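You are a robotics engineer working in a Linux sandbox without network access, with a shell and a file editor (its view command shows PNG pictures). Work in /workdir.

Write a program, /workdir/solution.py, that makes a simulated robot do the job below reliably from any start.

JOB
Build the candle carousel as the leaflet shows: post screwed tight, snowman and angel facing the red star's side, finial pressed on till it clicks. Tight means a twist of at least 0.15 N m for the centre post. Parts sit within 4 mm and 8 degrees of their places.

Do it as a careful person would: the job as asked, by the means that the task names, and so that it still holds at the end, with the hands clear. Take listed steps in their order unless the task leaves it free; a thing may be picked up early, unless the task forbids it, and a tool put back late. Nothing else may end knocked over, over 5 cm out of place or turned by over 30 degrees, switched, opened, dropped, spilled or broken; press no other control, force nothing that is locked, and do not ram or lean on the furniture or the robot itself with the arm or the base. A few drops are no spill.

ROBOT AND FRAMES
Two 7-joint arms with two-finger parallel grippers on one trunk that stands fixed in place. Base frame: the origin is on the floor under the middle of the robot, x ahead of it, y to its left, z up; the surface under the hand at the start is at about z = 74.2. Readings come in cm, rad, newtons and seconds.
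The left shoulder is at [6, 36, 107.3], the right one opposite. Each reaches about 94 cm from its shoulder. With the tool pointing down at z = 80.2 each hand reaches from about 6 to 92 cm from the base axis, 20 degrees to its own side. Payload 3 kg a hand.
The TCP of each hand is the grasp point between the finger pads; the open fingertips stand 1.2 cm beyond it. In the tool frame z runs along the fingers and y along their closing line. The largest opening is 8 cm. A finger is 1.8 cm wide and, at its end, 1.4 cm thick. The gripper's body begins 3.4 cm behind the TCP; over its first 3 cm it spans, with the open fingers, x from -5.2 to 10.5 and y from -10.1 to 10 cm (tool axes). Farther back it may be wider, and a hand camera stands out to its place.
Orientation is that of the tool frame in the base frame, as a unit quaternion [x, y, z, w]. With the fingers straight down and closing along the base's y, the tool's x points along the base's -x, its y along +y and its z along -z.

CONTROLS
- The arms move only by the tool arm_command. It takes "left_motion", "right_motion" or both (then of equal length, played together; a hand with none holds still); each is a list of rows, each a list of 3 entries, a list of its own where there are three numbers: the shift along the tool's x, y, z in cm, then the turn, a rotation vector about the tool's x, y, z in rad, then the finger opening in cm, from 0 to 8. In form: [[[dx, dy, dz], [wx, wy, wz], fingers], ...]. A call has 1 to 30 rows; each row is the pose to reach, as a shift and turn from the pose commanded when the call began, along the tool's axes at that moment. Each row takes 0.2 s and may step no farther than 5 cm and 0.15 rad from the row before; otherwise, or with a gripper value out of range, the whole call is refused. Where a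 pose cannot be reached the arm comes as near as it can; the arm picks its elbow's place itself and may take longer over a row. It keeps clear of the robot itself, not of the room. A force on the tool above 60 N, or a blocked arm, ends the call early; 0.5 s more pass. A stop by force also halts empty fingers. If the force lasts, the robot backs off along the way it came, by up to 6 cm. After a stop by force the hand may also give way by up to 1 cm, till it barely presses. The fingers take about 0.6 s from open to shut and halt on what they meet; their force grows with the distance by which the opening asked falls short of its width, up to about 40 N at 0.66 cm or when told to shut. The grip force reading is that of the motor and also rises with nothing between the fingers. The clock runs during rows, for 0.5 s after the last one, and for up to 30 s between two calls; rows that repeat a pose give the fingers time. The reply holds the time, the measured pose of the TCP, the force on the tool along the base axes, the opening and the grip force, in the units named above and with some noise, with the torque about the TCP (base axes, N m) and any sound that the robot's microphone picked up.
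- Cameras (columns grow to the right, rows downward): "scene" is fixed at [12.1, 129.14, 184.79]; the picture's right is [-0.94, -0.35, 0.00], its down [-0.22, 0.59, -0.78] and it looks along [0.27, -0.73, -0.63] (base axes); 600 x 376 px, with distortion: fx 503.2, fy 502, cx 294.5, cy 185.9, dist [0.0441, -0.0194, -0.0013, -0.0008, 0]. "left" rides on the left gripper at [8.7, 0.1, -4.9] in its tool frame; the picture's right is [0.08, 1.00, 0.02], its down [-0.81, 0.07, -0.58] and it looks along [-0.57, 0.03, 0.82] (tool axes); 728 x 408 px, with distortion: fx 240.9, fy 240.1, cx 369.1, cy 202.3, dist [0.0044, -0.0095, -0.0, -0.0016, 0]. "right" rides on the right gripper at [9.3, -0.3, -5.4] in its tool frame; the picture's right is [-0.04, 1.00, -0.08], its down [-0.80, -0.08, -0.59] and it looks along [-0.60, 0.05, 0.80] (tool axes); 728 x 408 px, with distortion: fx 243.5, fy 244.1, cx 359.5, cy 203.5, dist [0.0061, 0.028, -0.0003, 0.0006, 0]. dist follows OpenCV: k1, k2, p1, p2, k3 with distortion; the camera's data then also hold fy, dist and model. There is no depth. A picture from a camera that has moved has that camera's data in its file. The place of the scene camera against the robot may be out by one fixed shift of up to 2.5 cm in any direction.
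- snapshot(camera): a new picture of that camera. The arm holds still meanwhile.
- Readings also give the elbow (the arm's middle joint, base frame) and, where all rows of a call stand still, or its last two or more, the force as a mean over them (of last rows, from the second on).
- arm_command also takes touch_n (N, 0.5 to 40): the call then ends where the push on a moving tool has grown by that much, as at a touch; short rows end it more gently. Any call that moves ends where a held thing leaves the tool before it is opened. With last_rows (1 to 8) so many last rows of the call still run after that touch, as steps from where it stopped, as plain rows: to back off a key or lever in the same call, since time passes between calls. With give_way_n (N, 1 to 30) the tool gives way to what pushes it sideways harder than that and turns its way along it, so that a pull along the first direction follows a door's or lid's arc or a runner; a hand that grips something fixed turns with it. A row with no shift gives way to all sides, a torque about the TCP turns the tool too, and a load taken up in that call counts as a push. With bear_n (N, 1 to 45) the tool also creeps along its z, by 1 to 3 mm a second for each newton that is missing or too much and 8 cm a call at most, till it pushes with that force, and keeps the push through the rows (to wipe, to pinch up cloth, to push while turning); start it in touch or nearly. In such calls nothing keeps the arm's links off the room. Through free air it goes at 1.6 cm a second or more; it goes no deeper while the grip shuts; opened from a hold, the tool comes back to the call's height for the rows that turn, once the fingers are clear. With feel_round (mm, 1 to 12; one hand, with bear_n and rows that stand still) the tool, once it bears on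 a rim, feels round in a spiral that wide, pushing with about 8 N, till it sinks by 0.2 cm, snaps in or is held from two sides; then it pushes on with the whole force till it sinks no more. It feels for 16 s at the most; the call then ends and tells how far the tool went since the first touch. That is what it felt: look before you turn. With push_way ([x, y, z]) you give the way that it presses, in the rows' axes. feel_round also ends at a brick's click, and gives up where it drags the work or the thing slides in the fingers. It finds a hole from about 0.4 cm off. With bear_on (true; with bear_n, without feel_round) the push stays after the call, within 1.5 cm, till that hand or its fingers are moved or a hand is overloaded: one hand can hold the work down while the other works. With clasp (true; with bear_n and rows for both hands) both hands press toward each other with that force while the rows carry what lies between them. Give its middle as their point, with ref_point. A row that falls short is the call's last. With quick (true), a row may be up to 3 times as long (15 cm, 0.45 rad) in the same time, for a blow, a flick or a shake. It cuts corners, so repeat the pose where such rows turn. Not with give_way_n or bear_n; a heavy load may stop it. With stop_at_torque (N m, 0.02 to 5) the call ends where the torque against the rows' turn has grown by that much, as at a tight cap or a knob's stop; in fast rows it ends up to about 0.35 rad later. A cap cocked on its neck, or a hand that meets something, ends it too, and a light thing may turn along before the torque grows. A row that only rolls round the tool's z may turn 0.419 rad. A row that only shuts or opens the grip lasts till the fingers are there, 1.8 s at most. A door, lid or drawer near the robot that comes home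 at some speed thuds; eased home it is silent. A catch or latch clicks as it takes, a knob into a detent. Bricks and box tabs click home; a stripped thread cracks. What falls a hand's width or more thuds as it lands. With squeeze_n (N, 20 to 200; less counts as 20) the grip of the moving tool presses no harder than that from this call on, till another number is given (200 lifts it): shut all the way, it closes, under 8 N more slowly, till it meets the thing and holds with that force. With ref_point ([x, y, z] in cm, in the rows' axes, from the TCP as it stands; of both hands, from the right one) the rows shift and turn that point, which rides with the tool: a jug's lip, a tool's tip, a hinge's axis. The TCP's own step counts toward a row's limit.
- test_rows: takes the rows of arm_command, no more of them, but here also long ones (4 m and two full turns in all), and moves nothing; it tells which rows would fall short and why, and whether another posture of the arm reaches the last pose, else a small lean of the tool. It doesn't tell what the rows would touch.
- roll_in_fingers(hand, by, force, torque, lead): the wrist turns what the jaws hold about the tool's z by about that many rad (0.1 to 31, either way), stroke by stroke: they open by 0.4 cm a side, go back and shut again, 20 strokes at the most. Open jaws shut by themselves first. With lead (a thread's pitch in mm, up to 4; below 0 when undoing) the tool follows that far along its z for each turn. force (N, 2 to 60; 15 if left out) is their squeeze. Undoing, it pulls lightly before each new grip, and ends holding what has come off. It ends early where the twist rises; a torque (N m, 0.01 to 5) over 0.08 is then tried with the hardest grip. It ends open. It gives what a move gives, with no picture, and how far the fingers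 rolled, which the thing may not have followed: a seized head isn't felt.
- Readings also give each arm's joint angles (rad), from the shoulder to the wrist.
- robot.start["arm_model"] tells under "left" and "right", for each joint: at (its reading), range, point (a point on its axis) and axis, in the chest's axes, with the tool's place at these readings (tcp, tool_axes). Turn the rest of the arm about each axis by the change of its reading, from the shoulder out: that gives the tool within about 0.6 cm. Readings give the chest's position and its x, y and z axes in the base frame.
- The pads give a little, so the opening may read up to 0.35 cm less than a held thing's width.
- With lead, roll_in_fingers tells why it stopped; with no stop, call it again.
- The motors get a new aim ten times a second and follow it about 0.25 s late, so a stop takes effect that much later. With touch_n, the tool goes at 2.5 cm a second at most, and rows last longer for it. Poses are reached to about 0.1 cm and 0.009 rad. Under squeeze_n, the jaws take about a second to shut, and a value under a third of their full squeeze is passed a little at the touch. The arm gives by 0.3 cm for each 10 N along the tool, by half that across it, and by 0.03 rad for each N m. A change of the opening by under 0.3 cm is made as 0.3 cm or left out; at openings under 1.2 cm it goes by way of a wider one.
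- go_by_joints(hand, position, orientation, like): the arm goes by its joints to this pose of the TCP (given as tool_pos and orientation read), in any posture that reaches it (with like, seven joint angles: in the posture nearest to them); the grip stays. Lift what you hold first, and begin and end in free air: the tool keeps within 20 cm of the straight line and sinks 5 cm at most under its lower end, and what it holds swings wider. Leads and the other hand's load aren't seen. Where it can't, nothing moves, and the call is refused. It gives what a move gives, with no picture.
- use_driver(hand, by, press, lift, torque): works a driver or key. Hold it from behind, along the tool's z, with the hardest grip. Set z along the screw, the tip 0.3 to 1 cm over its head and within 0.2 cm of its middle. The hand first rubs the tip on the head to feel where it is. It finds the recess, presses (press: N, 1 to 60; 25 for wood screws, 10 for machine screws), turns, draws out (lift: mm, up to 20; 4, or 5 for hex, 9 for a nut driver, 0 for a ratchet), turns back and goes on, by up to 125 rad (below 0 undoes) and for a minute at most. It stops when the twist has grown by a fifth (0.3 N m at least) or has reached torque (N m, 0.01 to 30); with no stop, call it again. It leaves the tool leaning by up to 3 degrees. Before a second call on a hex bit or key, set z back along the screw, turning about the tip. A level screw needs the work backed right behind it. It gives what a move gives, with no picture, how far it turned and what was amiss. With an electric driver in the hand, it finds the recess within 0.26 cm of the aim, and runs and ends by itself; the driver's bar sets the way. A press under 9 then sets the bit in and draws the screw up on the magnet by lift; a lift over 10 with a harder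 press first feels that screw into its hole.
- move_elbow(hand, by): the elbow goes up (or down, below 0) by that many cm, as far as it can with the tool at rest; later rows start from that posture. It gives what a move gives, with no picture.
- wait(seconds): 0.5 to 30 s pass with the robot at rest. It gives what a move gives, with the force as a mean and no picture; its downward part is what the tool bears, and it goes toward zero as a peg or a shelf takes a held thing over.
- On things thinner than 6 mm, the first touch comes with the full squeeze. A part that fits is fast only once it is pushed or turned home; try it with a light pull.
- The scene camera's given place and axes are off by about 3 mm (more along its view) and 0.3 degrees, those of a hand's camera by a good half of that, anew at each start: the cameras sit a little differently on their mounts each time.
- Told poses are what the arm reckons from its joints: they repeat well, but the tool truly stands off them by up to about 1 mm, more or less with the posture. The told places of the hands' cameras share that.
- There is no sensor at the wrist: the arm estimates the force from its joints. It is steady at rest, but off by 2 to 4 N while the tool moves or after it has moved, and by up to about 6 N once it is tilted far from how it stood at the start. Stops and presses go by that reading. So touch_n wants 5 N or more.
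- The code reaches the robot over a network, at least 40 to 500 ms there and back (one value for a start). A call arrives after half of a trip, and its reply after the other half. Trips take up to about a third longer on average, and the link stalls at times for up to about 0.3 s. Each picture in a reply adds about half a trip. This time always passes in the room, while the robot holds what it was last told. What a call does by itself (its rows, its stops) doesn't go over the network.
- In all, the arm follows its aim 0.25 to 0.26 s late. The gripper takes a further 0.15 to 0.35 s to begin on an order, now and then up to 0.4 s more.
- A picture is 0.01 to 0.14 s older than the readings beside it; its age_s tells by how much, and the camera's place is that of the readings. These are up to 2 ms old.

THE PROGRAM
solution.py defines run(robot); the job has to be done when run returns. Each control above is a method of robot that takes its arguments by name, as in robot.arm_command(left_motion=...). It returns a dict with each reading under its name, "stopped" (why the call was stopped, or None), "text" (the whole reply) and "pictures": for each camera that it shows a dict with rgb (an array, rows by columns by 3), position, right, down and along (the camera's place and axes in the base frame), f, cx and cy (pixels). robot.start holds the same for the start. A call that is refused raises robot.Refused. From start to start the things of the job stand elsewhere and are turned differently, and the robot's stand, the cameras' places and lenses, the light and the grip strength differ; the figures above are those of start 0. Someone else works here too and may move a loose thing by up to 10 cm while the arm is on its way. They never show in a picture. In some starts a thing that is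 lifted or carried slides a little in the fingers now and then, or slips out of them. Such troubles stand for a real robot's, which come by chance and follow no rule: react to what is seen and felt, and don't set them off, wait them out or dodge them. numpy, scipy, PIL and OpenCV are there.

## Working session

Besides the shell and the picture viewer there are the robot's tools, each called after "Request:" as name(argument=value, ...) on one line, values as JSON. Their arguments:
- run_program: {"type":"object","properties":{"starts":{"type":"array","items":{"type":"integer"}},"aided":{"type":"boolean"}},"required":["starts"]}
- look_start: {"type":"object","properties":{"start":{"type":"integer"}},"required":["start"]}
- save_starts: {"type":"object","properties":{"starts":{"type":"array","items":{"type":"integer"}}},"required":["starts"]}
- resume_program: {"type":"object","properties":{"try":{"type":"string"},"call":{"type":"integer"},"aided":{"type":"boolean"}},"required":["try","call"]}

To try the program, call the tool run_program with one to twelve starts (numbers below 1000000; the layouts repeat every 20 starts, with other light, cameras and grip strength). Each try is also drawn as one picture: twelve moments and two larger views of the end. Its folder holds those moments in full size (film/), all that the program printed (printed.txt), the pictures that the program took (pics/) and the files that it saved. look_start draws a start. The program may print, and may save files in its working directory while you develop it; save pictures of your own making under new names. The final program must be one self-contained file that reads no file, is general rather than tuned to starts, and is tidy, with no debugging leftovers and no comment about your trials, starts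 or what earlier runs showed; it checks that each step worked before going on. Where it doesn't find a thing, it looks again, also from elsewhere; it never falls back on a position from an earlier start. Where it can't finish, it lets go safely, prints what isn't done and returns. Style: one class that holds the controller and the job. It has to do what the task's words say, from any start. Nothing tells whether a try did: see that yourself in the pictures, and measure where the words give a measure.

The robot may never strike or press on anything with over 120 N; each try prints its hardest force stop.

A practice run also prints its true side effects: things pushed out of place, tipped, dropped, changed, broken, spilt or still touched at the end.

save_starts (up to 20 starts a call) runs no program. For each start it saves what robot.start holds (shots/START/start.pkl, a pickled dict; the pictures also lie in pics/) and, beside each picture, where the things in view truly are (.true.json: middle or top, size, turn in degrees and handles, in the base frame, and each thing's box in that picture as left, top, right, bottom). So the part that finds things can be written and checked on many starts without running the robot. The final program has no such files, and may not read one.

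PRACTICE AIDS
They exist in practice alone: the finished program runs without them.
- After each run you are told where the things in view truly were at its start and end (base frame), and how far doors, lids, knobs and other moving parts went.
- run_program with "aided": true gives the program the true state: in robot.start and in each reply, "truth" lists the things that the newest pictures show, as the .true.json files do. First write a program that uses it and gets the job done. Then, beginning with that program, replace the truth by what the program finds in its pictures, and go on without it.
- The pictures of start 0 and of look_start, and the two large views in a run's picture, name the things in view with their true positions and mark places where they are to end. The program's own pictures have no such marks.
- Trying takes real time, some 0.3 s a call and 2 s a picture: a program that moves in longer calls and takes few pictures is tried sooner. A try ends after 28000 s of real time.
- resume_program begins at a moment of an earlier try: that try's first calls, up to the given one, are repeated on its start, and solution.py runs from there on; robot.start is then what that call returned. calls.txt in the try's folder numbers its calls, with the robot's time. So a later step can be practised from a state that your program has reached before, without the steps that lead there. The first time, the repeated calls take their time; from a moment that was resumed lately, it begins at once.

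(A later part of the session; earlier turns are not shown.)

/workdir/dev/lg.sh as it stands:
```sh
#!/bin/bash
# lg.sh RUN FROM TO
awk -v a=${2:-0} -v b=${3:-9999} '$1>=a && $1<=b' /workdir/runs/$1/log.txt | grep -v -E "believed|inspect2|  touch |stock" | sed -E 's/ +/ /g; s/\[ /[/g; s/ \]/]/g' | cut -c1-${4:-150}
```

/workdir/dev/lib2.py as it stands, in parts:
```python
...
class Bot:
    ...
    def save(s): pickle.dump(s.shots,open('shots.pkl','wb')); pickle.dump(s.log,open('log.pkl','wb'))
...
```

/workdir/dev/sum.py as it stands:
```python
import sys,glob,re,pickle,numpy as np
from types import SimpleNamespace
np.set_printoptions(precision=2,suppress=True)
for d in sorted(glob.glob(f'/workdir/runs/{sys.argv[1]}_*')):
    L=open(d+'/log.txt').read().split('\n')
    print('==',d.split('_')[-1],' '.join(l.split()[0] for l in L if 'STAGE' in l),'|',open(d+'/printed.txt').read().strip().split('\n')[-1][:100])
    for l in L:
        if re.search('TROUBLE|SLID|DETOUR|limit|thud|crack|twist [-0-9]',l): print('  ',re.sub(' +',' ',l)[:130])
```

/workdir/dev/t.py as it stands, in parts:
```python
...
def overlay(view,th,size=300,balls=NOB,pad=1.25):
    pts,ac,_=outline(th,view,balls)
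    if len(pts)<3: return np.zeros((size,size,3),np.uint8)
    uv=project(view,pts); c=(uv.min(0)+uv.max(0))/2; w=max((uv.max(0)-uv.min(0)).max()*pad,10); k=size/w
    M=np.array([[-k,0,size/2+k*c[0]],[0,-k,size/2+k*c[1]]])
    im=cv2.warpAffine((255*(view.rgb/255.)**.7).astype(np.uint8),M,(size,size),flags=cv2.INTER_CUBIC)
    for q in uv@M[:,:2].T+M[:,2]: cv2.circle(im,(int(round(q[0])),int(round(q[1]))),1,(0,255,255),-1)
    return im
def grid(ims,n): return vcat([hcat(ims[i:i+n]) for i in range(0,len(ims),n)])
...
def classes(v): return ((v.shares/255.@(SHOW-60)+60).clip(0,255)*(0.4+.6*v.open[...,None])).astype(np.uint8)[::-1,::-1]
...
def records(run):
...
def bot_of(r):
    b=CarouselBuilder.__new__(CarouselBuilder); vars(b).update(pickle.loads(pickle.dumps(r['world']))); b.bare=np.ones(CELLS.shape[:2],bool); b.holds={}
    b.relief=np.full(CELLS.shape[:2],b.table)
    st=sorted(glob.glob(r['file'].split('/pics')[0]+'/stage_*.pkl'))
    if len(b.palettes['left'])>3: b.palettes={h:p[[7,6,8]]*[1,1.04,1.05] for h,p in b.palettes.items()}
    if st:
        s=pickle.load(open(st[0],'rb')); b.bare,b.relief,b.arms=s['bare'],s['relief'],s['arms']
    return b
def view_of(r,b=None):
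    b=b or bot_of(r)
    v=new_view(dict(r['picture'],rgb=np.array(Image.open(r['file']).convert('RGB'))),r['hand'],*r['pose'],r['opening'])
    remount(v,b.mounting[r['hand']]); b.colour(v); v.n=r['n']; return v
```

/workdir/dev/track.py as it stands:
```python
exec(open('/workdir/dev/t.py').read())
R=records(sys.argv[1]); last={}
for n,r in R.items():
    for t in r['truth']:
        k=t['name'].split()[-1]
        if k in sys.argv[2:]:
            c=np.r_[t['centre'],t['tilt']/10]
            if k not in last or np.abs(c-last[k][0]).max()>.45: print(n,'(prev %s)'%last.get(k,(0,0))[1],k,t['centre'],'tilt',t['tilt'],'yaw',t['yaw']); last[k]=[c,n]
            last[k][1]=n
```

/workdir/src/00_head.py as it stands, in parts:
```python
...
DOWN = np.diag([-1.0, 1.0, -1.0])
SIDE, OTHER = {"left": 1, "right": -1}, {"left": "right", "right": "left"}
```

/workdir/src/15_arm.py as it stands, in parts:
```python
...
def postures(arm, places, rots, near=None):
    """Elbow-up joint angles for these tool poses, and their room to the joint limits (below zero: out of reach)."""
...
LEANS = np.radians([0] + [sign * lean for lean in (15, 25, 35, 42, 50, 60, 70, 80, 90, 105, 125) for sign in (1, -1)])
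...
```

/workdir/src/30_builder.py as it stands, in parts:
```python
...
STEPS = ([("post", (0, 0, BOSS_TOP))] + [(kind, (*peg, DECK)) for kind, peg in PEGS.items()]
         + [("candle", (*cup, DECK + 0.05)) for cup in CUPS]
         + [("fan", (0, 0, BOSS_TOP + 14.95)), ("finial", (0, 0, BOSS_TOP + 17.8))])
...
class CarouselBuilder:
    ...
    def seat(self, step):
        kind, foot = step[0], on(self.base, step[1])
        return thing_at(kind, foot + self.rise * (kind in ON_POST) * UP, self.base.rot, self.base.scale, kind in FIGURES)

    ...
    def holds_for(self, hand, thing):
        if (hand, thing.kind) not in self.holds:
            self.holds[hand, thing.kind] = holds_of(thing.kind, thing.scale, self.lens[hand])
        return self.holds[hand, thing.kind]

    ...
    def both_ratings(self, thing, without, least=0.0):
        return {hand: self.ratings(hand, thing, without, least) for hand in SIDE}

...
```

Request:
run_program(starts=[20,21,24,27,29,30,31,32,34,36,38,39], aided=true)

```text
start 20: the program ran to its end; ended at 1301 s after 509 calls; force stops 0; side effects: none; picture: runs/020_start20/film.png
truly, at the start (base frame, cm): carousel base middle [65.9, 4.7, 76.1], turned -100.0 degrees; fan wheel middle [69.9, 33.9, 76.5], turned -68.0 degrees; wooden tree middle [68.4, -14.1, 78.5], turned -25.0 degrees; wooden snowman middle [61.7, -16.5, 78.3], turned 113.0 degrees; wooden angel middle [61.3, -31.3, 75.4], turned -11.0 degrees; thin candle middle [51.9, -19.8, 78.5], turned 57.0 degrees; thin candle middle [59.2, -19.9, 78.5], turned 46.0 degrees; thin candle middle [66.0, -19.3, 78.5], turned -147.0 degrees; thin candle middle [69.6, -18.9, 78.5], turned 108.0 degrees; centre post middle [56.2, 29.8, 84.3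], turned 106.0 degrees; brass finial middle [56.0, 38.8, 76.1], turned 26.0 degrees; fan board middle [66.0, 34.3, 75.6], turned -95.0 degrees; candle board middle [62.3, -16.8, 75.3], turned -96.0 degrees
truly, at the end (base frame, cm): carousel base middle [46.3, 1.4, 76.1], turned -96.0 degrees; fan wheel middle [46.3, 1.3, 92.7], turned -164.0 degrees; wooden tree middle [51.2, 0.8, 79.9], turned -75.0 degrees; wooden snowman middle [45.6, 5.9, 79.7], turned -95.0 degrees; wooden angel middle [44.6, -3.0, 79.5], turned -96.0 degrees; thin candle middle [51.2, -4.8, 79.9], turned -37.0 degrees; thin candle middle [52.4, 6.3, 79.9], turned -50.0 degrees; thin candle middle [41.3, 7.5, 79.9], turned 148.0 degrees; thin candle middle [40.1, -3.6, 79.9], turned 10.0 degrees; centre post middle [46.3, 1.4, 86.1], turned 37.0 degrees; brass finial middle [46.3, 1.4, 95.8], turned 65.0 degrees
The carousel is built.

start 21: the program ran to its end; ended at 1306 s after 545 calls; force stops 0; side effects: none; picture: runs/020_start21/film.png
truly, at the start (base frame, cm): carousel base middle [68.9, 20.3, 75.5], turned -84.0 degrees; fan wheel middle [74.5, 43.3, 75.8], turned 22.0 degrees; wooden tree middle [66.4, -4.9, 77.8], turned -66.0 degrees; wooden snowman middle [69.7, 1.7, 77.6], turned 93.0 degrees; wooden angel middle [71.7, -2.9, 77.4], turned 63.0 degrees; thin candle middle [63.8, -10.0, 77.8], turned -27.0 degrees; thin candle middle [70.3, -7.2, 77.8], turned -32.0 degrees; thin candle middle [77.1, -7.4, 77.8], turned -92.0 degrees; thin candle middle [82.1, -3.1, 77.8], turned 76.0 degrees; centre post middle [60.8, 39.0, 83.6], turned 135.0 degrees; brass finial middle [54.5, 47.4, 74.6], turned -116.0 degrees; candle board middle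 [72.4, -3.4, 74.6], turned -80.0 degrees; fan board middle [70.6, 43.6, 75.0], turned -94.0 degrees
truly, at the end (base frame, cm): carousel base middle [47.0, 3.0, 75.5], turned -85.0 degrees; fan wheel middle [47.0, 3.0, 92.1], turned -63.0 degrees; wooden tree middle [52.1, 3.4, 79.3], turned 80.0 degrees; wooden snowman middle [45.5, 7.5, 79.1], turned -86.0 degrees; wooden angel middle [46.3, -1.6, 78.9], turned -85.0 degrees; thin candle middle [53.1, -2.0, 79.3], turned -96.0 degrees; thin candle middle [52.1, 9.1, 79.3], turned -119.0 degrees; thin candle middle [41.0, 8.2, 79.3], turned -176.0 degrees; thin candle middle [41.9, -3.0, 79.3], turned 111.0 degrees; centre post middle [47.0, 3.0, 85.5], turned -4.0 degrees; brass finial middle [47.0, 3.0, 95.2], turned 93.0 degrees
The carousel is built.

start 24: the program ran to its end; ended at 1893 s after 676 calls; force stops 0; side effects: none; picture: runs/020_start24/film.png
truly, at the start (base frame, cm): carousel base middle [71.8, 13.0, 75.0], turned 8.0 degrees; fan wheel middle [74.9, 36.0, 75.3], turned 92.0 degrees; wooden tree middle [64.2, -5.5, 77.4], turned 154.0 degrees; wooden snowman middle [83.2, -0.5, 77.2], turned 106.0 degrees; wooden angel middle [74.5, -2.1, 77.0], turned 135.0 degrees; thin candle middle [64.1, -10.3, 77.4], turned -125.0 degrees; thin candle middle [69.3, -6.8, 77.4], turned 118.0 degrees; thin candle middle [74.6, -7.2, 77.4], turned 3.0 degrees; thin candle middle [82.4, -10.4, 77.4], turned 60.0 degrees; centre post middle [63.2, 27.7, 83.2], turned 36.0 degrees; brass finial middle [63.9, 49.8, 74.1], turned -150.0 degrees; fan board middle [71.0, 35.8, 74.5], turned -86.0 degrees; candle board middle [73.9, -5.1, 74.1], turned -86.0 degrees
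truly, at the end (base frame, cm): carousel base middle [45.1, 0.1, 75.0], turned 3.0 degrees; fan wheel middle [45.2, 0.2, 91.9], turned 106.0 degrees; wooden tree middle [44.9, 5.2, 78.8], turned 141.0 degrees; wooden snowman middle [40.7, -1.3, 78.6], turned 6.0 degrees; wooden angel middle [49.8, -0.8, 78.4], turned 4.0 degrees; thin candle middle [50.6, 6.1, 78.8], turned -28.0 degrees; thin candle middle [39.2, 5.5, 78.8], turned 128.0 degrees; thin candle middle [39.8, -5.8, 78.8], turned 17.0 degrees; thin candle middle [51.2, -5.3, 78.9], turned 119.0 degrees; centre post middle [45.1, 0.1, 85.1], turned -104.0 degrees; brass finial middle [45.1, 0.1, 95.0], turned 4.0 degrees
The carousel is built.

start 27: the program ran to its end; ended at 1356 s after 556 calls; force stops 0; side effects: none; picture: runs/020_start27/film.png
truly, at the start (base frame, cm): carousel base middle [62.6, 2.6, 76.4], turned -74.0 degrees; fan wheel middle [64.0, 27.6, 76.7], turned -99.0 degrees; wooden tree middle [61.1, -13.5, 78.9], turned 78.0 degrees; wooden snowman middle [68.3, -15.1, 78.7], turned -40.0 degrees; wooden angel middle [63.2, -21.3, 78.5], turned -18.0 degrees; thin candle middle [56.2, -19.7, 78.9], turned 118.0 degrees; thin candle middle [60.0, -22.6, 78.9], turned 95.0 degrees; thin candle middle [67.1, -23.0, 78.9], turned 98.0 degrees; thin candle middle [68.5, -25.7, 78.9], turned -148.0 degrees; centre post middle [52.4, 17.6, 85.1], turned -85.0 degrees; brass finial middle [44.5, 35.4, 75.4], turned 137.0 degrees; fan board middle [60.1, 26.3, 75.8], turned -71.0 degrees; candle board middle [63.8, -20.0, 75.4], turned -108.0 degrees
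truly, at the end (base frame, cm): carousel base middle [45.5, -1.0, 76.4], turned -75.0 degrees; fan wheel middle [45.5, -0.9, 94.2], turned -175.0 degrees; wooden tree middle [50.7, 0.4, 80.4], turned 4.0 degrees; wooden snowman middle [43.0, 3.4, 80.2], turned -74.0 degrees; wooden angel middle [45.6, -6.0, 80.0], turned -74.0 degrees; thin candle middle [52.9, -5.2, 80.4], turned -108.0 degrees; thin candle middle [49.8, 6.4, 80.4], turned 18.0 degrees; thin candle middle [38.2, 3.3, 80.4], turned 131.0 degrees; thin candle middle [41.3, -8.3, 80.4], turned 139.0 degrees; centre post middle [45.5, -1.0, 87.1], turned -80.0 degrees; brass finial middle [45.5, -1.0, 97.5], turned 105.0 degrees
Trouble: the base has moved.
The carousel is built.

start 29: the program ran to its end; ended at 1481 s after 611 calls; force stops 0; side effects: none; picture: runs/020_start29/film.png
truly, at the start (base frame, cm): carousel base middle [73.3, 14.9, 76.1], turned -62.0 degrees; fan wheel middle [70.2, 38.7, 76.4], turned -148.0 degrees; wooden tree middle [65.0, -5.9, 78.7], turned 99.0 degrees; wooden snowman middle [80.7, -12.0, 78.5], turned 161.0 degrees; wooden angel middle [73.3, -2.9, 78.3], turned 152.0 degrees; thin candle middle [65.8, -10.5, 78.7], turned -17.0 degrees; thin candle middle [70.1, -13.0, 78.7], turned -116.0 degrees; thin candle middle [76.1, -13.7, 78.7], turned 124.0 degrees; thin candle middle [83.3, -10.6, 78.7], turned 44.0 degrees; centre post middle [57.8, 27.8, 85.2], turned 62.0 degrees; brass finial middle [53.1, 39.8, 76.1], turned 114.0 degrees; candle board middle [75.3, -7.9, 75.1], turned -97.0 degrees; fan board middle [68.4, 37.5, 75.5], turned -71.0 degrees
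truly, at the end (base frame, cm): carousel base middle [47.5, 4.5, 76.1], turned -74.0 degrees; fan wheel middle [47.5, 4.6, 94.7], turned 137.0 degrees; wooden tree middle [52.8, 6.0, 80.3], turned 25.0 degrees; wooden snowman middle [44.8, 9.1, 80.1], turned -72.0 degrees; wooden angel middle [47.7, -0.7, 79.9], turned -74.0 degrees; thin candle middle [55.2, 0.2, 80.3], turned 59.0 degrees; thin candle middle [39.8, 8.8, 80.3], turned 79.0 degrees; thin candle middle [43.2, -3.2, 80.3], turned 28.0 degrees; centre post middle [47.5, 4.5, 87.3], turned 160.0 degrees; brass finial middle [47.5, 4.5, 98.1], turned 97.0 degrees
The carousel is built.

start 30: the program ran to its end; ended at 1538 s after 546 calls; force stops 0; side effects: none; picture: runs/020_start30/film.png
truly, at the start (base frame, cm): carousel base middle [69.6, 3.9, 75.7], turned -80.0 degrees; fan wheel middle [76.7, 29.7, 76.0], turned 105.0 degrees; wooden tree middle [63.7, -9.5, 78.3], turned -118.0 degrees; wooden snowman middle [78.4, -16.8, 78.1], turned -74.0 degrees; wooden angel middle [68.4, -16.9, 77.9], turned 108.0 degrees; thin candle middle [60.0, -17.0, 78.3], turned -121.0 degrees; thin candle middle [64.9, -23.4, 78.3], turned 15.0 degrees; thin candle middle [70.0, -24.0, 78.3], turned 132.0 degrees; thin candle middle [75.1, -24.9, 78.3], turned 113.0 degrees; centre post middle [60.8, 28.6, 84.7], turned 105.0 degrees; brass finial middle [55.2, 36.7, 74.7], turned 66.0 degrees; candle board middle [69.7, -18.1, 74.7], turned -105.0 degrees; fan board middle [72.6, 31.0, 75.1], turned -108.0 degrees; carousel leaflet middle [96.7, 4.0, 86.8], turned -94.0 degrees
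truly, at the end (base frame, cm): carousel base middle [44.7, 1.4, 75.7], turned -88.0 degrees; fan wheel middle [44.7, 1.4, 94.2], turned 18.0 degrees; wooden tree middle [50.3, 1.6, 79.9], turned 155.0 degrees; wooden snowman middle [43.1, 6.4, 79.7], turned -85.0 degrees; wooden angel middle [43.6, -3.7, 79.5], turned -89.0 degrees; thin candle middle [51.1, -4.6, 79.9], turned -150.0 degrees; thin candle middle [50.6, 7.9, 79.9], turned -77.0 degrees; thin candle middle [38.2, 7.4, 79.9], turned 133.0 degrees; thin candle middle [38.7, -5.0, 79.9], turned 28.0 degrees; centre post middle [44.7, 1.4, 86.8], turned 39.0 degrees; brass finial middle [44.7, 1.4, 97.6], turned 86.0 degrees
Trouble: the candle slipped out of the fingers.
The carousel is built.

start 31: the program ran to its end; ended at 2763 s after 1396 calls; force stops 0; side effects: none; picture: runs/020_start31/film.png
truly, at the start (base frame, cm): carousel base middle [71.4, 1.5, 75.7], turned 5.0 degrees; fan wheel middle [71.0, 23.1, 76.1], turned 79.0 degrees; wooden tree middle [63.8, -15.0, 78.1], turned -180.0 degrees; wooden snowman middle [79.8, -13.2, 77.9], turned -113.0 degrees; wooden angel middle [73.6, -15.9, 77.7], turned 127.0 degrees; thin candle middle [63.8, -26.1, 78.1], turned 70.0 degrees; thin candle middle [69.7, -20.6, 78.1], turned 169.0 degrees; thin candle middle [74.5, -19.9, 78.1], turned -116.0 degrees; thin candle middle [79.7, -18.8, 78.1], turned 136.0 degrees; centre post middle [57.3, 19.7, 83.8], turned -137.0 degrees; brass finial middle [62.3, 36.3, 74.9], turned 124.0 degrees; fan board middle [67.3, 23.6, 75.3], turned -98.0 degrees; candle board middle [70.7, -18.7, 74.9], turned -80.0 degrees
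truly, at the end (base frame, cm): carousel base middle [46.0, 0.0, 75.7], turned -93.0 degrees; fan wheel middle [46.0, 0.0, 92.2], turned -17.0 degrees; wooden tree middle [50.9, -0.3, 79.5], turned -51.0 degrees; wooden snowman middle [45.1, 4.5, 79.3], turned -94.0 degrees; wooden angel middle [44.6, -4.4, 79.1], turned -91.0 degrees; thin candle middle [51.8, 5.2, 79.5], turned -22.0 degrees; thin candle middle [51.2, -5.8, 79.5], turned -121.0 degrees; thin candle middle [40.8, 5.8, 79.5], turned 149.0 degrees; thin candle middle [40.1, -5.2, 79.5], turned 69.0 degrees; centre post middle [46.0, 0.0, 85.6], turned -77.0 degrees; brass finial middle [46.0, 0.0, 95.4], turned -119.0 degrees
Trouble: the finial was not found.
Trouble: the finial was not found.
Trouble: the finial was not found.
Trouble: the finial was not found.
Trouble: the finial was not found.
Trouble: the finial was not found.
Giving up: it failed too often.
Not done: finial.

start 32: the program ran to its end; ended at 1712 s after 642 calls; force stops 0; side effects: none; picture: runs/020_start32/film.png
truly, at the start (base frame, cm): carousel base middle [69.2, 12.9, 75.7], turned -100.0 degrees; fan wheel middle [76.2, 35.2, 76.0], turned -166.0 degrees; wooden tree middle [65.1, -10.0, 78.1], turned 43.0 degrees; wooden snowman middle [75.0, -19.6, 77.9], turned 54.0 degrees; wooden angel middle [69.4, -4.0, 76.8], turned 161.0 degrees; thin candle middle [62.3, -15.1, 78.1], turned 175.0 degrees; thin candle middle [67.9, -18.5, 78.1], turned -70.0 degrees; thin candle middle [72.7, -18.3, 78.1], turned -117.0 degrees; thin candle middle [77.9, -19.9, 78.1], turned -30.0 degrees; centre post middle [60.6, 30.3, 83.9], turned -4.0 degrees; brass finial middle [63.4, 47.1, 74.8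], turned 86.0 degrees; candle board middle [71.1, -14.3, 74.8], turned -107.0 degrees; fan board middle [72.3, 35.0, 75.2], turned -88.0 degrees
truly, at the end (base frame, cm): carousel base middle [45.1, 0.3, 75.7], turned -138.0 degrees; fan wheel middle [45.1, 0.2, 92.5], turned 62.0 degrees; wooden tree middle [48.5, -3.4, 79.6], turned -92.0 degrees; wooden snowman middle [47.7, 4.3, 79.4], turned -140.0 degrees; wooden angel middle [40.9, -2.0, 79.2], turned -139.0 degrees; thin candle middle [44.6, -7.7, 79.6], turned 67.0 degrees; thin candle middle [53.1, -0.2, 79.6], turned 149.0 degrees; thin candle middle [45.5, 8.3, 79.6], turned -178.0 degrees; thin candle middle [37.1, 0.7, 79.6], turned -172.0 degrees; centre post middle [45.1, 0.3, 85.8], turned 179.0 degrees; brass finial middle [45.1, 0.3, 95.6], turned 37.0 degrees
Trouble: the post slipped out of the fingers.
The carousel is built.

start 34: the program ran to its end; ended at 1628 s after 631 calls; force stops 0; side effects: none; picture: runs/020_start34/film.png
truly, at the start (base frame, cm): carousel base middle [62.8, 13.3, 75.9], turned -97.0 degrees; fan wheel middle [67.2, 37.2, 76.3], turned -116.0 degrees; wooden tree middle [53.4, -6.0, 78.5], turned 17.0 degrees; wooden snowman middle [73.5, -4.3, 78.3], turned 137.0 degrees; wooden angel middle [67.8, -11.2, 78.1], turned 32.0 degrees; thin candle middle [53.5, -11.4, 78.5], turned 81.0 degrees; thin candle middle [58.1, -14.8, 78.5], turned 45.0 degrees; thin candle middle [63.4, -11.8, 78.5], turned 69.0 degrees; thin candle middle [70.7, -17.5, 78.5], turned 41.0 degrees; centre post middle [52.2, 29.7, 85.0], turned -61.0 degrees; brass finial middle [55.1, 48.1, 75.0], turned -84.0 degrees; fan board middle [62.7,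 35.4, 75.4], turned -91.0 degrees; candle board middle [63.0, -9.5, 75.0], turned -101.0 degrees; carousel leaflet middle [87.7, 12.6, 87.3], turned -89.0 degrees
truly, at the end (base frame, cm): carousel base middle [37.1, 8.1, 75.9], turned -72.0 degrees; fan wheel middle [37.1, 8.1, 94.4], turned 174.0 degrees; wooden tree middle [42.4, 9.8, 80.1], turned -54.0 degrees; wooden snowman middle [34.4, 12.5, 79.9], turned -72.0 degrees; wooden angel middle [37.5, 2.9, 79.7], turned -72.0 degrees; thin candle middle [44.9, 4.2, 80.1], turned 68.0 degrees; thin candle middle [41.1, 15.9, 80.1], turned 169.0 degrees; thin candle middle [29.3, 12.1, 80.2], turned 29.0 degrees; thin candle middle [33.2, 0.4, 80.2], turned -29.0 degrees; centre post middle [37.1, 8.1, 87.0], turned -82.0 degrees; brass finial middle [37.1, 8.1, 97.8], turned -43.0 degrees; fan board middle [62.7, 35.4, 75.4], turned -91.0 degrees
Trouble: the base has moved.
The carousel is built.

start 36: the program ran to its end; ended at 2267 s after 1190 calls; force stops 0; side effects: none; picture: runs/020_start36/film.png
truly, at the start (base frame, cm): carousel base middle [76.4, -5.6, 75.8], turned -105.0 degrees; fan wheel middle [79.3, 23.7, 76.2], turned 42.0 degrees; wooden tree middle [65.1, -26.8, 78.3], turned -26.0 degrees; wooden snowman middle [70.4, -28.1, 78.1], turned -149.0 degrees; wooden angel middle [72.8, -22.9, 77.9], turned -154.0 degrees; thin candle middle [66.8, -31.2, 78.3], turned -67.0 degrees; thin candle middle [72.6, -32.0, 78.3], turned 47.0 degrees; thin candle middle [76.5, -28.5, 78.3], turned 158.0 degrees; thin candle middle [83.7, -29.2, 78.3], turned -118.0 degrees; centre post middle [67.0, 11.4, 84.5], turned 112.0 degrees; brass finial middle [59.3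, 18.9, 74.9], turned 19.0 degrees; fan board middle [76.5, 17.8, 75.3], turned -85.0 degrees; candle board middle [74.5, -27.8, 74.9], turned -76.0 degrees
truly, at the end (base frame, cm): carousel base middle [76.4, -5.6, 75.8], turned -105.0 degrees; fan wheel middle [79.3, 23.7, 76.2], turned 42.0 degrees; wooden tree middle [65.1, -26.8, 78.3], turned -26.0 degrees; wooden snowman middle [70.4, -28.1, 78.1], turned -149.0 degrees; wooden angel middle [72.8, -22.9, 77.9], turned -154.0 degrees; thin candle middle [66.8, -31.2, 78.3], turned -67.0 degrees; thin candle middle [72.6, -32.0, 78.3], turned 47.0 degrees; thin candle middle [76.5, -28.5, 78.3], turned 158.0 degrees; thin candle middle [83.7, -29.2, 78.3], turned -118.0 degrees; centre post middle [55.5, 35.9, 83.6], turned 105.0 degrees; brass finial middle [59.3, 18.9, 74.9], turned 19.0 degrees
Trouble: the post doesn't sit right.
Trouble: the post doesn't sit right.
Trouble: the post doesn't sit right.
Trouble: the post doesn't sit right.
Trouble: the post doesn't sit right.
Trouble: the post doesn't sit right.
Giving up: it failed too often.
Not done: post, tree, angel, snowman, candle, candle, candle, candle, fan, finial.

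start 38: the program ran to its end; ended at 1344 s after 546 calls; force stops 0; side effects: none; picture: runs/020_start38/film.png
truly, at the start (base frame, cm): carousel base middle [68.1, 13.5, 75.3], turned -83.0 degrees; fan wheel middle [69.5, 33.2, 75.6], turned 176.0 degrees; wooden tree middle [58.2, -10.5, 77.7], turned 126.0 degrees; wooden snowman middle [76.6, -7.3, 77.5], turned -112.0 degrees; wooden angel middle [68.6, -8.0, 77.3], turned 72.0 degrees; thin candle middle [60.0, -15.5, 77.7], turned -99.0 degrees; thin candle middle [63.6, -16.1, 77.7], turned 91.0 degrees; thin candle middle [70.1, -18.0, 77.7], turned -73.0 degrees; thin candle middle [76.3, -15.3, 77.7], turned -25.0 degrees; centre post middle [56.3, 27.1, 83.5], turned 43.0 degrees; brass finial middle [49.6, 40.1, 74.4], turned 94.0 degrees; fan board middle [67.8, 34.2, 74.8], turned -92.0 degrees; candle board middle [68.1, -12.0, 74.4], turned -90.0 degrees; carousel leaflet middle [91.4, 10.1, 85.7], turned -89.0 degrees
truly, at the end (base frame, cm): carousel base middle [42.1, 2.9, 75.3], turned -83.0 degrees; fan wheel middle [42.1, 2.9, 92.1], turned 91.0 degrees; wooden tree middle [47.2, 3.4, 79.1], turned 42.0 degrees; wooden snowman middle [40.5, 7.3, 78.9], turned -79.0 degrees; wooden angel middle [41.5, -1.9, 78.7], turned -83.0 degrees; thin candle middle [48.4, -2.1, 79.1], turned -31.0 degrees; thin candle middle [47.1, 9.1, 79.1], turned 10.0 degrees; thin candle middle [35.9, 7.8, 79.1], turned -161.0 degrees; thin candle middle [37.2, -3.4, 79.1], turned -109.0 degrees; centre post middle [42.1, 2.9, 85.3], turned -10.0 degrees; brass finial middle [42.1, 2.9, 95.1], turned 88.0 degrees
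The carousel is built.

start 39: the program ran to its end; ended at 1306 s after 511 calls; force stops 0; side effects: none; picture: runs/020_start39/film.png
truly, at the start (base frame, cm): carousel base middle [61.9, 1.5, 75.4], turned -1.0 degrees; fan wheel middle [69.6, 22.3, 75.8], turned -172.0 degrees; wooden tree middle [63.4, -22.8, 77.9], turned 92.0 degrees; wooden snowman middle [69.9, -29.4, 77.7], turned 5.0 degrees; wooden angel middle [73.5, -17.2, 77.5], turned 5.0 degrees; thin candle middle [58.9, -26.9, 77.9], turned 115.0 degrees; thin candle middle [64.3, -28.8, 77.9], turned -160.0 degrees; thin candle middle [69.6, -25.2, 77.9], turned 37.0 degrees; thin candle middle [77.7, -28.3, 77.9], turned 84.0 degrees; centre post middle [56.9, 18.6, 83.9], turned 83.0 degrees; brass finial middle [50.7, 24.8, 74.5], turned 130.0 degrees; fan board middle [66.4, 24.5, 74.9], turned -87.0 degrees; candle board middle [68.6, -23.9, 74.5], turned -81.0 degrees
truly, at the end (base frame, cm): carousel base middle [45.9, -0.2, 75.4], turned -69.0 degrees; fan wheel middle [45.9, -0.2, 92.8], turned 109.0 degrees; wooden tree middle [50.8, 1.6, 79.4], turned -68.0 degrees; wooden snowman middle [43.1, 3.8, 79.2], turned -68.0 degrees; wooden angel middle [46.4, -5.0, 79.0], turned -68.0 degrees; thin candle middle [53.4, -3.6, 79.4], turned 89.0 degrees; thin candle middle [38.4, 3.3, 79.4], turned 129.0 degrees; thin candle middle [49.3, 7.3, 79.4], turned 42.0 degrees; thin candle middle [42.5, -7.6, 79.4], turned 16.0 degrees; centre post middle [45.9, -0.2, 85.8], turned 30.0 degrees; brass finial middle [45.9, -0.2, 95.9], turned 91.0 degrees
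The carousel is built.
```

```bash
cd /workdir && python dev/sum.py 020 | cut -c1-150
```

```text
== start20 59 121 159 223 263 303 343 384 426 474 509 | The carousel is built.
    113 341 twist 0.44 [-1.3, 1.0, -0.2] [-0.24, -0.2, -0.04]
== start21 60 117 157 224 288 326 367 409 449 497 545 | The carousel is built.
    109 303 twist 0.25 [0.9, 1.1, -1.4] [-0.41, 0.18, -0.22]
    485 1178 inhand here m0.23 SLID fan [46.97 2.93 97.65] t0 m0.44 p0.94 | err [0.07 0.03 0.15] t1
== start24 67 213 254 322 394 439 489 533 578 626 676 | The carousel is built.
    122 385 twist 0.24 [-0.6, 0.1, -0.1] [-0.07, 0.27, -0.05]
    144 438 twist 0.23 [0.9, 0.6, 0.3] [0.02, 0.15, 0.03]
    184 628 twist 0.19999999999999998 [0.4, 1.2, -0.2] [0.26, 0.44, 0.01]
    205 676 twist 0.34 [-0.4, 0.4, -0.1] [-0.09, 0.28, 0.04]
    569 1631 DETOUR there is no free way for the arm
== start27 87 163 204 248 286 327 367 410 454 503 556 | The carousel is built.
    47 96 TROUBLE the base has moved
    155 382 twist 0.38000000000000006 [1.1, 2.2, 0.3] [-0.23, 0.01, 0.18]
== start29 63 153 191 235 346 390 429 471 511 559 611 | The carousel is built.
    123 346 twist 0.15000000000000002 [0.0, -1.5, 0.7] [-0.06, -0.28, -0.01]
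    145 394 twist 0.26 [1.4, -1.6, -1.6] [-0.15, 0.21, -0.09]
== start30 62 129 166 209 251 292 364 408 451 495 546 | The carousel is built.
    121 395 twist 0.38 [2.6, -1.1, 2.1] [-0.32, 0.13, -0.16]
    288 835 DETOUR there is no free way for the arm
    310 891 DETOUR the candle slipped out of the fingers
    310 891 TROUBLE the candle slipped out of the fingers
== start31 60 171 215 254 294 331 375 425 468 514 1396 | Not done: finial.
    163 402 twist 0.34 [1.5, 0.3, 1.2] [0.06, 0.15, -0.08]
    691 1541 TROUBLE the finial was not found
    815 1746 TROUBLE the finial was not found
    949 1964 TROUBLE the finial was not found
   1087 2201 TROUBLE the finial was not found
   1221 2437 TROUBLE the finial was not found
   1394 2758 TROUBLE the finial was not found
== start32 60 222 262 302 373 414 450 490 533 584 642 | The carousel is built.
    100 204 TROUBLE the post slipped out of the fingers
    213 600 twist 0.38999999999999996 [1.6, -0.2, 0.4] [-0.28, -0.05, -0.04]
    275 759 DETOUR there is no free way for the arm
== start34 146 212 246 319 360 401 442 489 532 583 631 | The carousel is built.
    107 218 TROUBLE the base has moved
    204 523 twist 0.39 [0.0, -3.7, 2.9] [0.37, -0.01, -0.16]
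    423 1070 inhand here m0.36 SLID candle [40.91 15.85 82.11] t0 m0.54 p0.72 | err [-0.09 -0.05 0.01] t0
== start36 100 1190 | Not done: post, tree, angel, snowman, candle, candle, candle, candle, fan, finial.
    279 531 TROUBLE the post doesn't sit right
    461 880 TROUBLE the post doesn't sit right
    643 1231 TROUBLE the post doesn't sit right
    825 1576 TROUBLE the post doesn't sit right
   1007 1921 TROUBLE the post doesn't sit right
   1189 2265 TROUBLE the post doesn't sit right
== start38 62 144 181 217 282 325 362 404 447 492 546 | The carousel is built.
    115 336 twist 0.23 [1.1, 1.4, 0.3] [-0.26, -0.26, -0.03]
    136 383 twist 0.41 [0.5, 1.1, 0.0] [-0.3, -0.28, 0.01]
== start39 58 118 155 195 232 272 312 352 395 443 511 | The carousel is built.
    110 310 twist 0.44 [-0.7, 3.1, 4.6] [-0.17, -0.26, 0.45]
```

```bash
cd /workdir && bash dev/lg.sh 020_start36 0 130 140 | grep -v -E "track|pregrasp|width|lowered" | head -16; echo; awk '/STAGE 9/,0' runs/020_start31/log.txt | grep -v -E "track|believed" | sed -E 's/ +/ /g; s/\[ /[/g; s/ \]/]/g' | cut -c1-140 | head -24
```

```text
 96 152 survey base [76.36 -5.61 75.97] t0 y-105.2 m0.61 p0.86 | err [-0.04 -0.01 0.17] t0 dy-0.2
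 100 181 STAGE 0 real 205 cpu 27
 108 200 inspect3 post [67.04 11.4 84.67] t0 m0.57 p0.78 | err [0.04 -0. 0.17] t0
 108 200 mount post [-9.34 17.01 -1.76] False 0.0
 108 200 grasp post left way 0 lean 0 score 4.4

 514 1211 STAGE 9 real 1034 cpu 101
 520 1227 inspect2 finial [62.21 36.3 74.94] t84 m0.48 p0.48 | err [-0.09 -0. 0.04] t85
 522 1232 inspect3 finial [62.28 36.23 74.97] t84 m0.49 p0.48 | err [-0.02 -0.07 0.07] t85
 522 1232 mount finial [17.67 36.9 -18.93] False 0.0
 522 1232 grasp finial left way 4 lean 105 score 1.39
 525 1254 pregrasp d0.20e0.41 finial [62.46 36.31 74.97] t84 m0.41 p0.49 | err [0.16 0.01 0.07] t85
 528 1260 width 1.81 1.96 off [0.02 -0.04 0.02]
 535 1271 lowered [0.03 0.02 0.03] [-0.1, -0.4, 3.4] True
 535 1271 touch finial [51.04 26.52 74.98] t84 | err [0.04 0.02 0.08] t85
 542 1281 inspect2 finial [51.01 26.54 74.97] t84 m0.50 p0.51 | err [0.01 0.04 0.07] t85
 544 1286 inspect3 finial [51.07 26.52 74.96] t84 m0.52 p0.49 | err [0.07 0.02 0.06] t85
 544 1286 mount finial [5.97 28.11 -18.94] False 0.0
 544 1286 grasp finial left way 5 lean 42 score 3.45
 550 1303 pregrasp d0.08e0.44 finial [50.98 26.51 74.96] t84 m0.44 p0.59 | err [-0.02 0.01 0.06] t85
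 553 1308 width 1.85 1.96 off [0.07 0.03 0.04]
 559 1325 inhand here m0.18 finial [46.2 -0.39 98.75] t0 m0.18 p0.25 | err [-0. 0.11 0.05] t1
 562 1330 lowered [0.07 -0.01 0.93] [0.0, 0.3, 1.7] True
 562 1330 touch finial [46.26 -0.42 96.28] t0 | err [0.06 0.08 0.08] t1
 563 1332 felt {} [0.02 0.01 0.59] None
 563 1332 felt finial [46.22 -0.41 95.95] t0 | err [0.02 0.09 0.05] t1
 570 1344 inspect2 finial [46.26 -0.4 95.59] t0 m0.35 p0.26 | err [0.06 0. 0.19] t0
 572 1346 inspect3 finial [46.27 -0.41 95.59] t0 m0.28 p0.17 | err [0.07 -0.01 0.19] t0
 574 1353 inspect4 finial [46.32 -0.45 95.6] t0 m0.16 p0.08 | err [0.12 -0.05 0.2] t0
 691 1541 TROUBLE the finial was not found
```

```bash
cd /workdir && for s in 24 29 21 39; do echo == $s; grep -E "turned|twist|roll_in" runs/020_start$s/log.txt | sed -E 's/ +/ /g; s/\[ /[/g; s/ \]/]/g' | cut -c1-170; done
```

```text
== 24
 96 260 . roll_in_fingers fingers rolled: 14.504 strokes: 8
 97 327 . roll_in_fingers fingers rolled: 11.868 strokes: 7
 119 378 turned [2.3, 1.7, 10.9] [0.01, 0.23, 0.43] [100.0, -153.0]
 120 381 turned [1.0, 0.5, 6.7] [-0.01, 0.17, 0.21] [92.0, -162.0]
 121 383 turned [0.0, 0.3, 7.8] [-0.14, 0.26, 0.19] [82.0, -171.0]
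 122 385 twist 0.24 [-0.6, 0.1, -0.1] [-0.07, 0.27, -0.05]
 141 431 turned [0.4, 0.4, 13.6] [0.27, 0.35, 0.33] [74.0, -179.0]
 142 434 turned [0.9, 0.0, 13.6] [0.11, 0.4, 0.31] [65.0, 172.0]
 143 436 turned [1.9, 0.3, 12.2] [0.12, 0.21, 0.26] [56.0, 163.0]
 144 438 twist 0.23 [0.9, 0.6, 0.3] [0.02, 0.15, 0.03]
 161 532 . roll_in_fingers fingers rolled: 14.504 strokes: 6
 162 581 . roll_in_fingers fingers rolled: 14.486 strokes: 6
 181 622 turned [0.2, -0.1, 10.3] [0.02, 0.2, 0.08] [-55.0, 51.0]
 182 624 turned [1.7, 1.2, 12.5] [0.12, 0.05, 0.17] [-63.0, 43.0]
 183 626 turned [0.7, 2.1, 12.0] [0.34, 0.47, 0.21] [-71.0, 36.0]
 184 628 twist 0.19999999999999998 [0.4, 1.2, -0.2] [0.26, 0.44, 0.01]
 202 669 turned [1.7, 1.1, 15.5] [0.08, 0.24, 0.37] [-79.0, 27.0]
 203 672 turned [-0.5, 0.7, 17.5] [0.06, 0.46, 0.29] [-88.0, 19.0]
 204 674 turned [0.2, -0.7, 15.5] [0.09, 0.35, 0.38] [-97.0, 10.0]
 205 676 twist 0.34 [-0.4, 0.4, -0.1] [-0.09, 0.28, 0.04]
== 29
 97 234 . roll_in_fingers fingers rolled: 14.504 strokes: 6
 98 288 . roll_in_fingers fingers rolled: 8.762 strokes: 6 stopped: it turns too hard, or the strokes slip, at about 0.17 N m
 120 340 turned [0.0, 0.9, 8.3] [-0.31, 0.43, 0.2] [160.0, -74.0]
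 121 342 turned [1.4, 0.7, 7.5] [-0.03, 0.15, 0.14] [160.0, -74.0]
 122 344 turned [1.2, -1.9, 7.6] [-0.09, -0.2, 0.14] [160.0, -74.0]
 123 346 twist 0.15000000000000002 [0.0, -1.5, 0.7] [-0.06, -0.28, -0.01]
 142 388 turned [0.7, 3.0, 13.4] [-0.18, 0.63, 0.34] [160.0, -74.0]
 143 390 turned [-1.7, 1.8, 13.4] [0.05, 0.25, 0.26] [160.0, -74.0]
 144 393 turned [1.4, 2.0, 13.9] [0.0, 0.15, 0.17] [160.0, -74.0]
 145 394 twist 0.26 [1.4, -1.6, -1.6] [-0.15, 0.21, -0.09]
== 21
 88 212 . roll_in_fingers fingers rolled: 14.504 strokes: 6
 89 267 . roll_in_fingers fingers rolled: 10.716 strokes: 6 stopped: it turns too hard, or the strokes slip, at about 0.11 N m
 106 297 turned [-1.8, 4.6, 9.5] [-0.34, 0.28, -0.16] [-2.0, -84.0]
 107 299 turned [0.1, 5.2, 10.1] [-0.31, 0.23, 0.03] [-4.0, -85.0]
 108 301 turned [1.3, 0.8, 5.6] [-0.26, 0.27, 0.03] [-4.0, -85.0]
 109 303 twist 0.25 [0.9, 1.1, -1.4] [-0.41, 0.18, -0.22]
== 39
 84 217 . roll_in_fingers fingers rolled: 14.504 strokes: 6
 85 252 . roll_in_fingers fingers rolled: 4.608 strokes: 4 stopped: it turns too hard, or the strokes slip, at about 0.18 N m
 107 304 turned [-0.7, 4.3, 14.6] [0.08, -0.24, 0.69] [39.0, -66.0]
 108 306 turned [-0.4, 4.6, 14.7] [-0.25, -0.09, 0.72] [33.0, -66.0]
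 109 308 turned [-0.8, 2.9, 12.2] [-0.07, -0.29, 0.89] [30.0, -69.0]
 110 310 twist 0.44 [-0.7, 3.1, 4.6] [-0.17, -0.26, 0.45]
```

```bash
cd /workdir && for s in 34 36; do bash dev/lg.sh 020_start$s 0 110 140 | head -7; done; cat > dev/a31.py <<'E'
exec(open('/workdir/dev/t.py').read())
R=records('020_start31'); ims=[];cl=[]
for n in (568,570,572,574):
    b=bot_of(R[n]); v=view_of(R[n],b); th=b.seat(STEPS[9]); th.foot+=(.15,-.4,0)
    ims.append(overlay(v,th,250,pad=3)); v.rgb=classes(v)[::-1,::-1].copy(); cl.append(overlay(v,th,250,pad=3))
save('/tmp/a.png',grid(ims+cl,4))
E
python dev/a31.py
```

```text
 38 68 track base [62.78 13.29 76.] t0 y-97.3 m0.54 p0.86 | err [-0.02 -0.01 0.1] t0 dy-0.3
 69 126 track base [62.76 13.3 76.] t0 y-97.2 m0.55 p0.86 | err [-0.04 -0. 0.1] t0 dy-0.2
 100 184 track base [62.77 13.3 76.] t0 y-97.2 m0.54 p0.86 | err [-0.03 0. 0.1] t0 dy-0.2
 100 184 survey base [62.74 13.33 75.99] t0 y-97.2 m0.57 p0.88 | err [-0.06 0.03 0.09] t0 dy-0.2
 104 211 track base [62.7 13.25 75.99] t0 y-97.2 m0.31 p0.44 | err [5.4 -0.65 0.09] t0 dy1.8
 104 211 grasp base left way 1 lean 0 score 4.23
 107 218 pregrasp d0.34e0.08 base [62.86 12.95 75.99] t0 y-97.2 m0.02 p0.04 | err [5.56 -0.95 0.09] t0 dy1.8
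 36 58 track base [76.6 -5.44 75.53] t0 y-105.2 m0.48 p0.75 | err [0.2 0.16 -0.27] t0 dy-0.2
 66 105 track base [76.6 -5.45 75.53] t0 y-105.1 m0.48 p0.76 | err [0.2 0.15 -0.27] t0 dy-0.1
 96 152 track base [76.6 -5.46 75.53] t0 y-105.2 m0.47 p0.75 | err [0.2 0.14 -0.27] t0 dy-0.2
 96 152 survey base [76.36 -5.61 75.97] t0 y-105.2 m0.61 p0.86 | err [-0.04 -0.01 0.17] t0 dy-0.2
 100 181 track base [76.38 -5.61 75.97] t0 y-105.2 m0.58 p0.89 | err [-0.02 -0.01 0.17] t0 dy-0.2
 100 181 STAGE 0 real 205 cpu 27
 108 200 inspect3 post [67.04 11.4 84.67] t0 m0.57 p0.78 | err [0.04 -0. 0.17] t0
```

View /tmp/a.png

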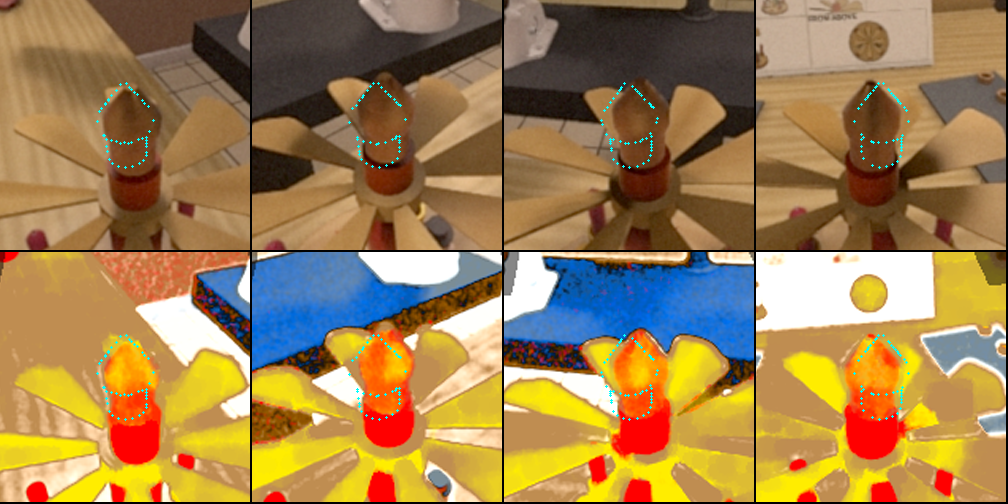

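```bash
cd /workdir && sed -i 's/>.45:/>.3:/' dev/track.py && python dev/track.py 020_start31 base finial | cut -c1-90 | tail -6; cat > dev/a36.py <<'E'
exec(open('/workdir/dev/t.py').read())
R=records('020_start36'); b=bot_of(R[100])
def show(name,tab):
    print(name)
    for li in np.argsort(LEANS):
        s=''.join('.' if not np.isfinite(tab[:,li,k]).any() else '0123456789abcdefghijk'[tab[:,li,k].argmax()] for k in range(24))
        if s.strip('.'): print('%5.0f'%np.degrees(LEANS[li]),s,round(tab[:,li].max(),1))
show('merit',b.holds_for('right',b.base).merit); print(b.holds_for('right',b.base).merit[:,0,0])
st=b.both_ratings(b.base,b.base)
for h in SIDE: show('start '+h,st[h])
for d in range(70,84,2):
    print(d,*[x.round(2) for x in postures(b.arms['right'],np.array([[6+d*.92,-36+d*.39,79]]),DOWN[None])])
print(b.arms['right'].limits)
E
python dev/a36.py; python - <<'E'
import json,glob,numpy as np
out=[]
for s in range(20):
    for f in glob.glob(f'/workdir/shots/{s}/pics/*scene*.true.json'):
        T=json.load(open(f)); T=T if isinstance(T,list) else T.get('things',T)
        for t in T:
            if t['name'].endswith('base'): c=t['centre']; out.append(round(np.hypot(c[0]-6,36-abs(c[1]))))
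print(out)
E
```

```text
167 (prev 155) base [46.2, -0.6, 75.7] tilt 0 yaw -94.0
540 (prev 525) finial [51.0, 26.5, 74.9] tilt 85 yaw 160.0
559 (prev 550) finial [46.2, -0.5, 98.7] tilt 1 yaw -105.0
568 (prev 559) finial [46.2, -0.4, 95.4] tilt 0 yaw -107.0
1275 (prev 1270) base [46.0, 0.0, 75.7] tilt 0 yaw -93.0
1275 (prev 1270) finial [46.0, 0.0, 95.4] tilt 0 yaw -119.0
merit
  -50 555555555555555555555555 -1.4
  -42 555555555555555555555555 -1.0
  -35 555555555555555555555555 -0.6
  -25 555555555555555555555555 -0.5
  -15 555555555555555555555555 -0.4
    0 111111111111111111111111 -0.2
   15 444444444444444444444444 -0.4
   25 444444444444444444444444 -0.5
   35 444444444444444444444444 -0.5
[ -inf -0.17 -0.18 -0.18 -0.36 -0.36]
start left
  -50 ...................555.. 0.8
  -42 ...................555.. 1.6
  -35 ....................55.. 1.8
  -25 ....................55.. 1.8
  -15 ...................555.. 1.6
   15 .......444.............. 1.6
   25 ........44.............. 1.8
   35 ........44.............. 1.8
start right
70 [[ 0.4   0.84 -0.    1.56  0.    0.75  0.4 ]] [0.49]
72 [[ 0.4   0.9  -0.    1.45  0.    0.8   0.4 ]] [0.43]
74 [[ 0.4   0.96 -0.    1.32  0.    0.86  0.4 ]] [0.37]
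76 [[ 0.4   1.04 -0.    1.17  0.    0.93  0.4 ]] [0.3]
78 [[0.4  1.14 0.   0.99 0.   1.01 0.4 ]] [0.2]
80 [[0.4  1.3  0.   0.68 0.   1.15 0.4 ]] [0.05]
82 [[ 0.4   1.53  0.    0.6  -0.    1.36  0.4 ]] [-1.]
[[-2.86 -1.73 -2.86  0.1  -2.86 -0.58 -3.65]
 [ 2.86  1.73  2.86  3.04  2.86  3.12  2.08]]
[68, 65, 68, 65, 70, 73, 60, 66, 55, 71, 71, 74, 67, 65, 61, 68, 77, 67, 66, 66]
```

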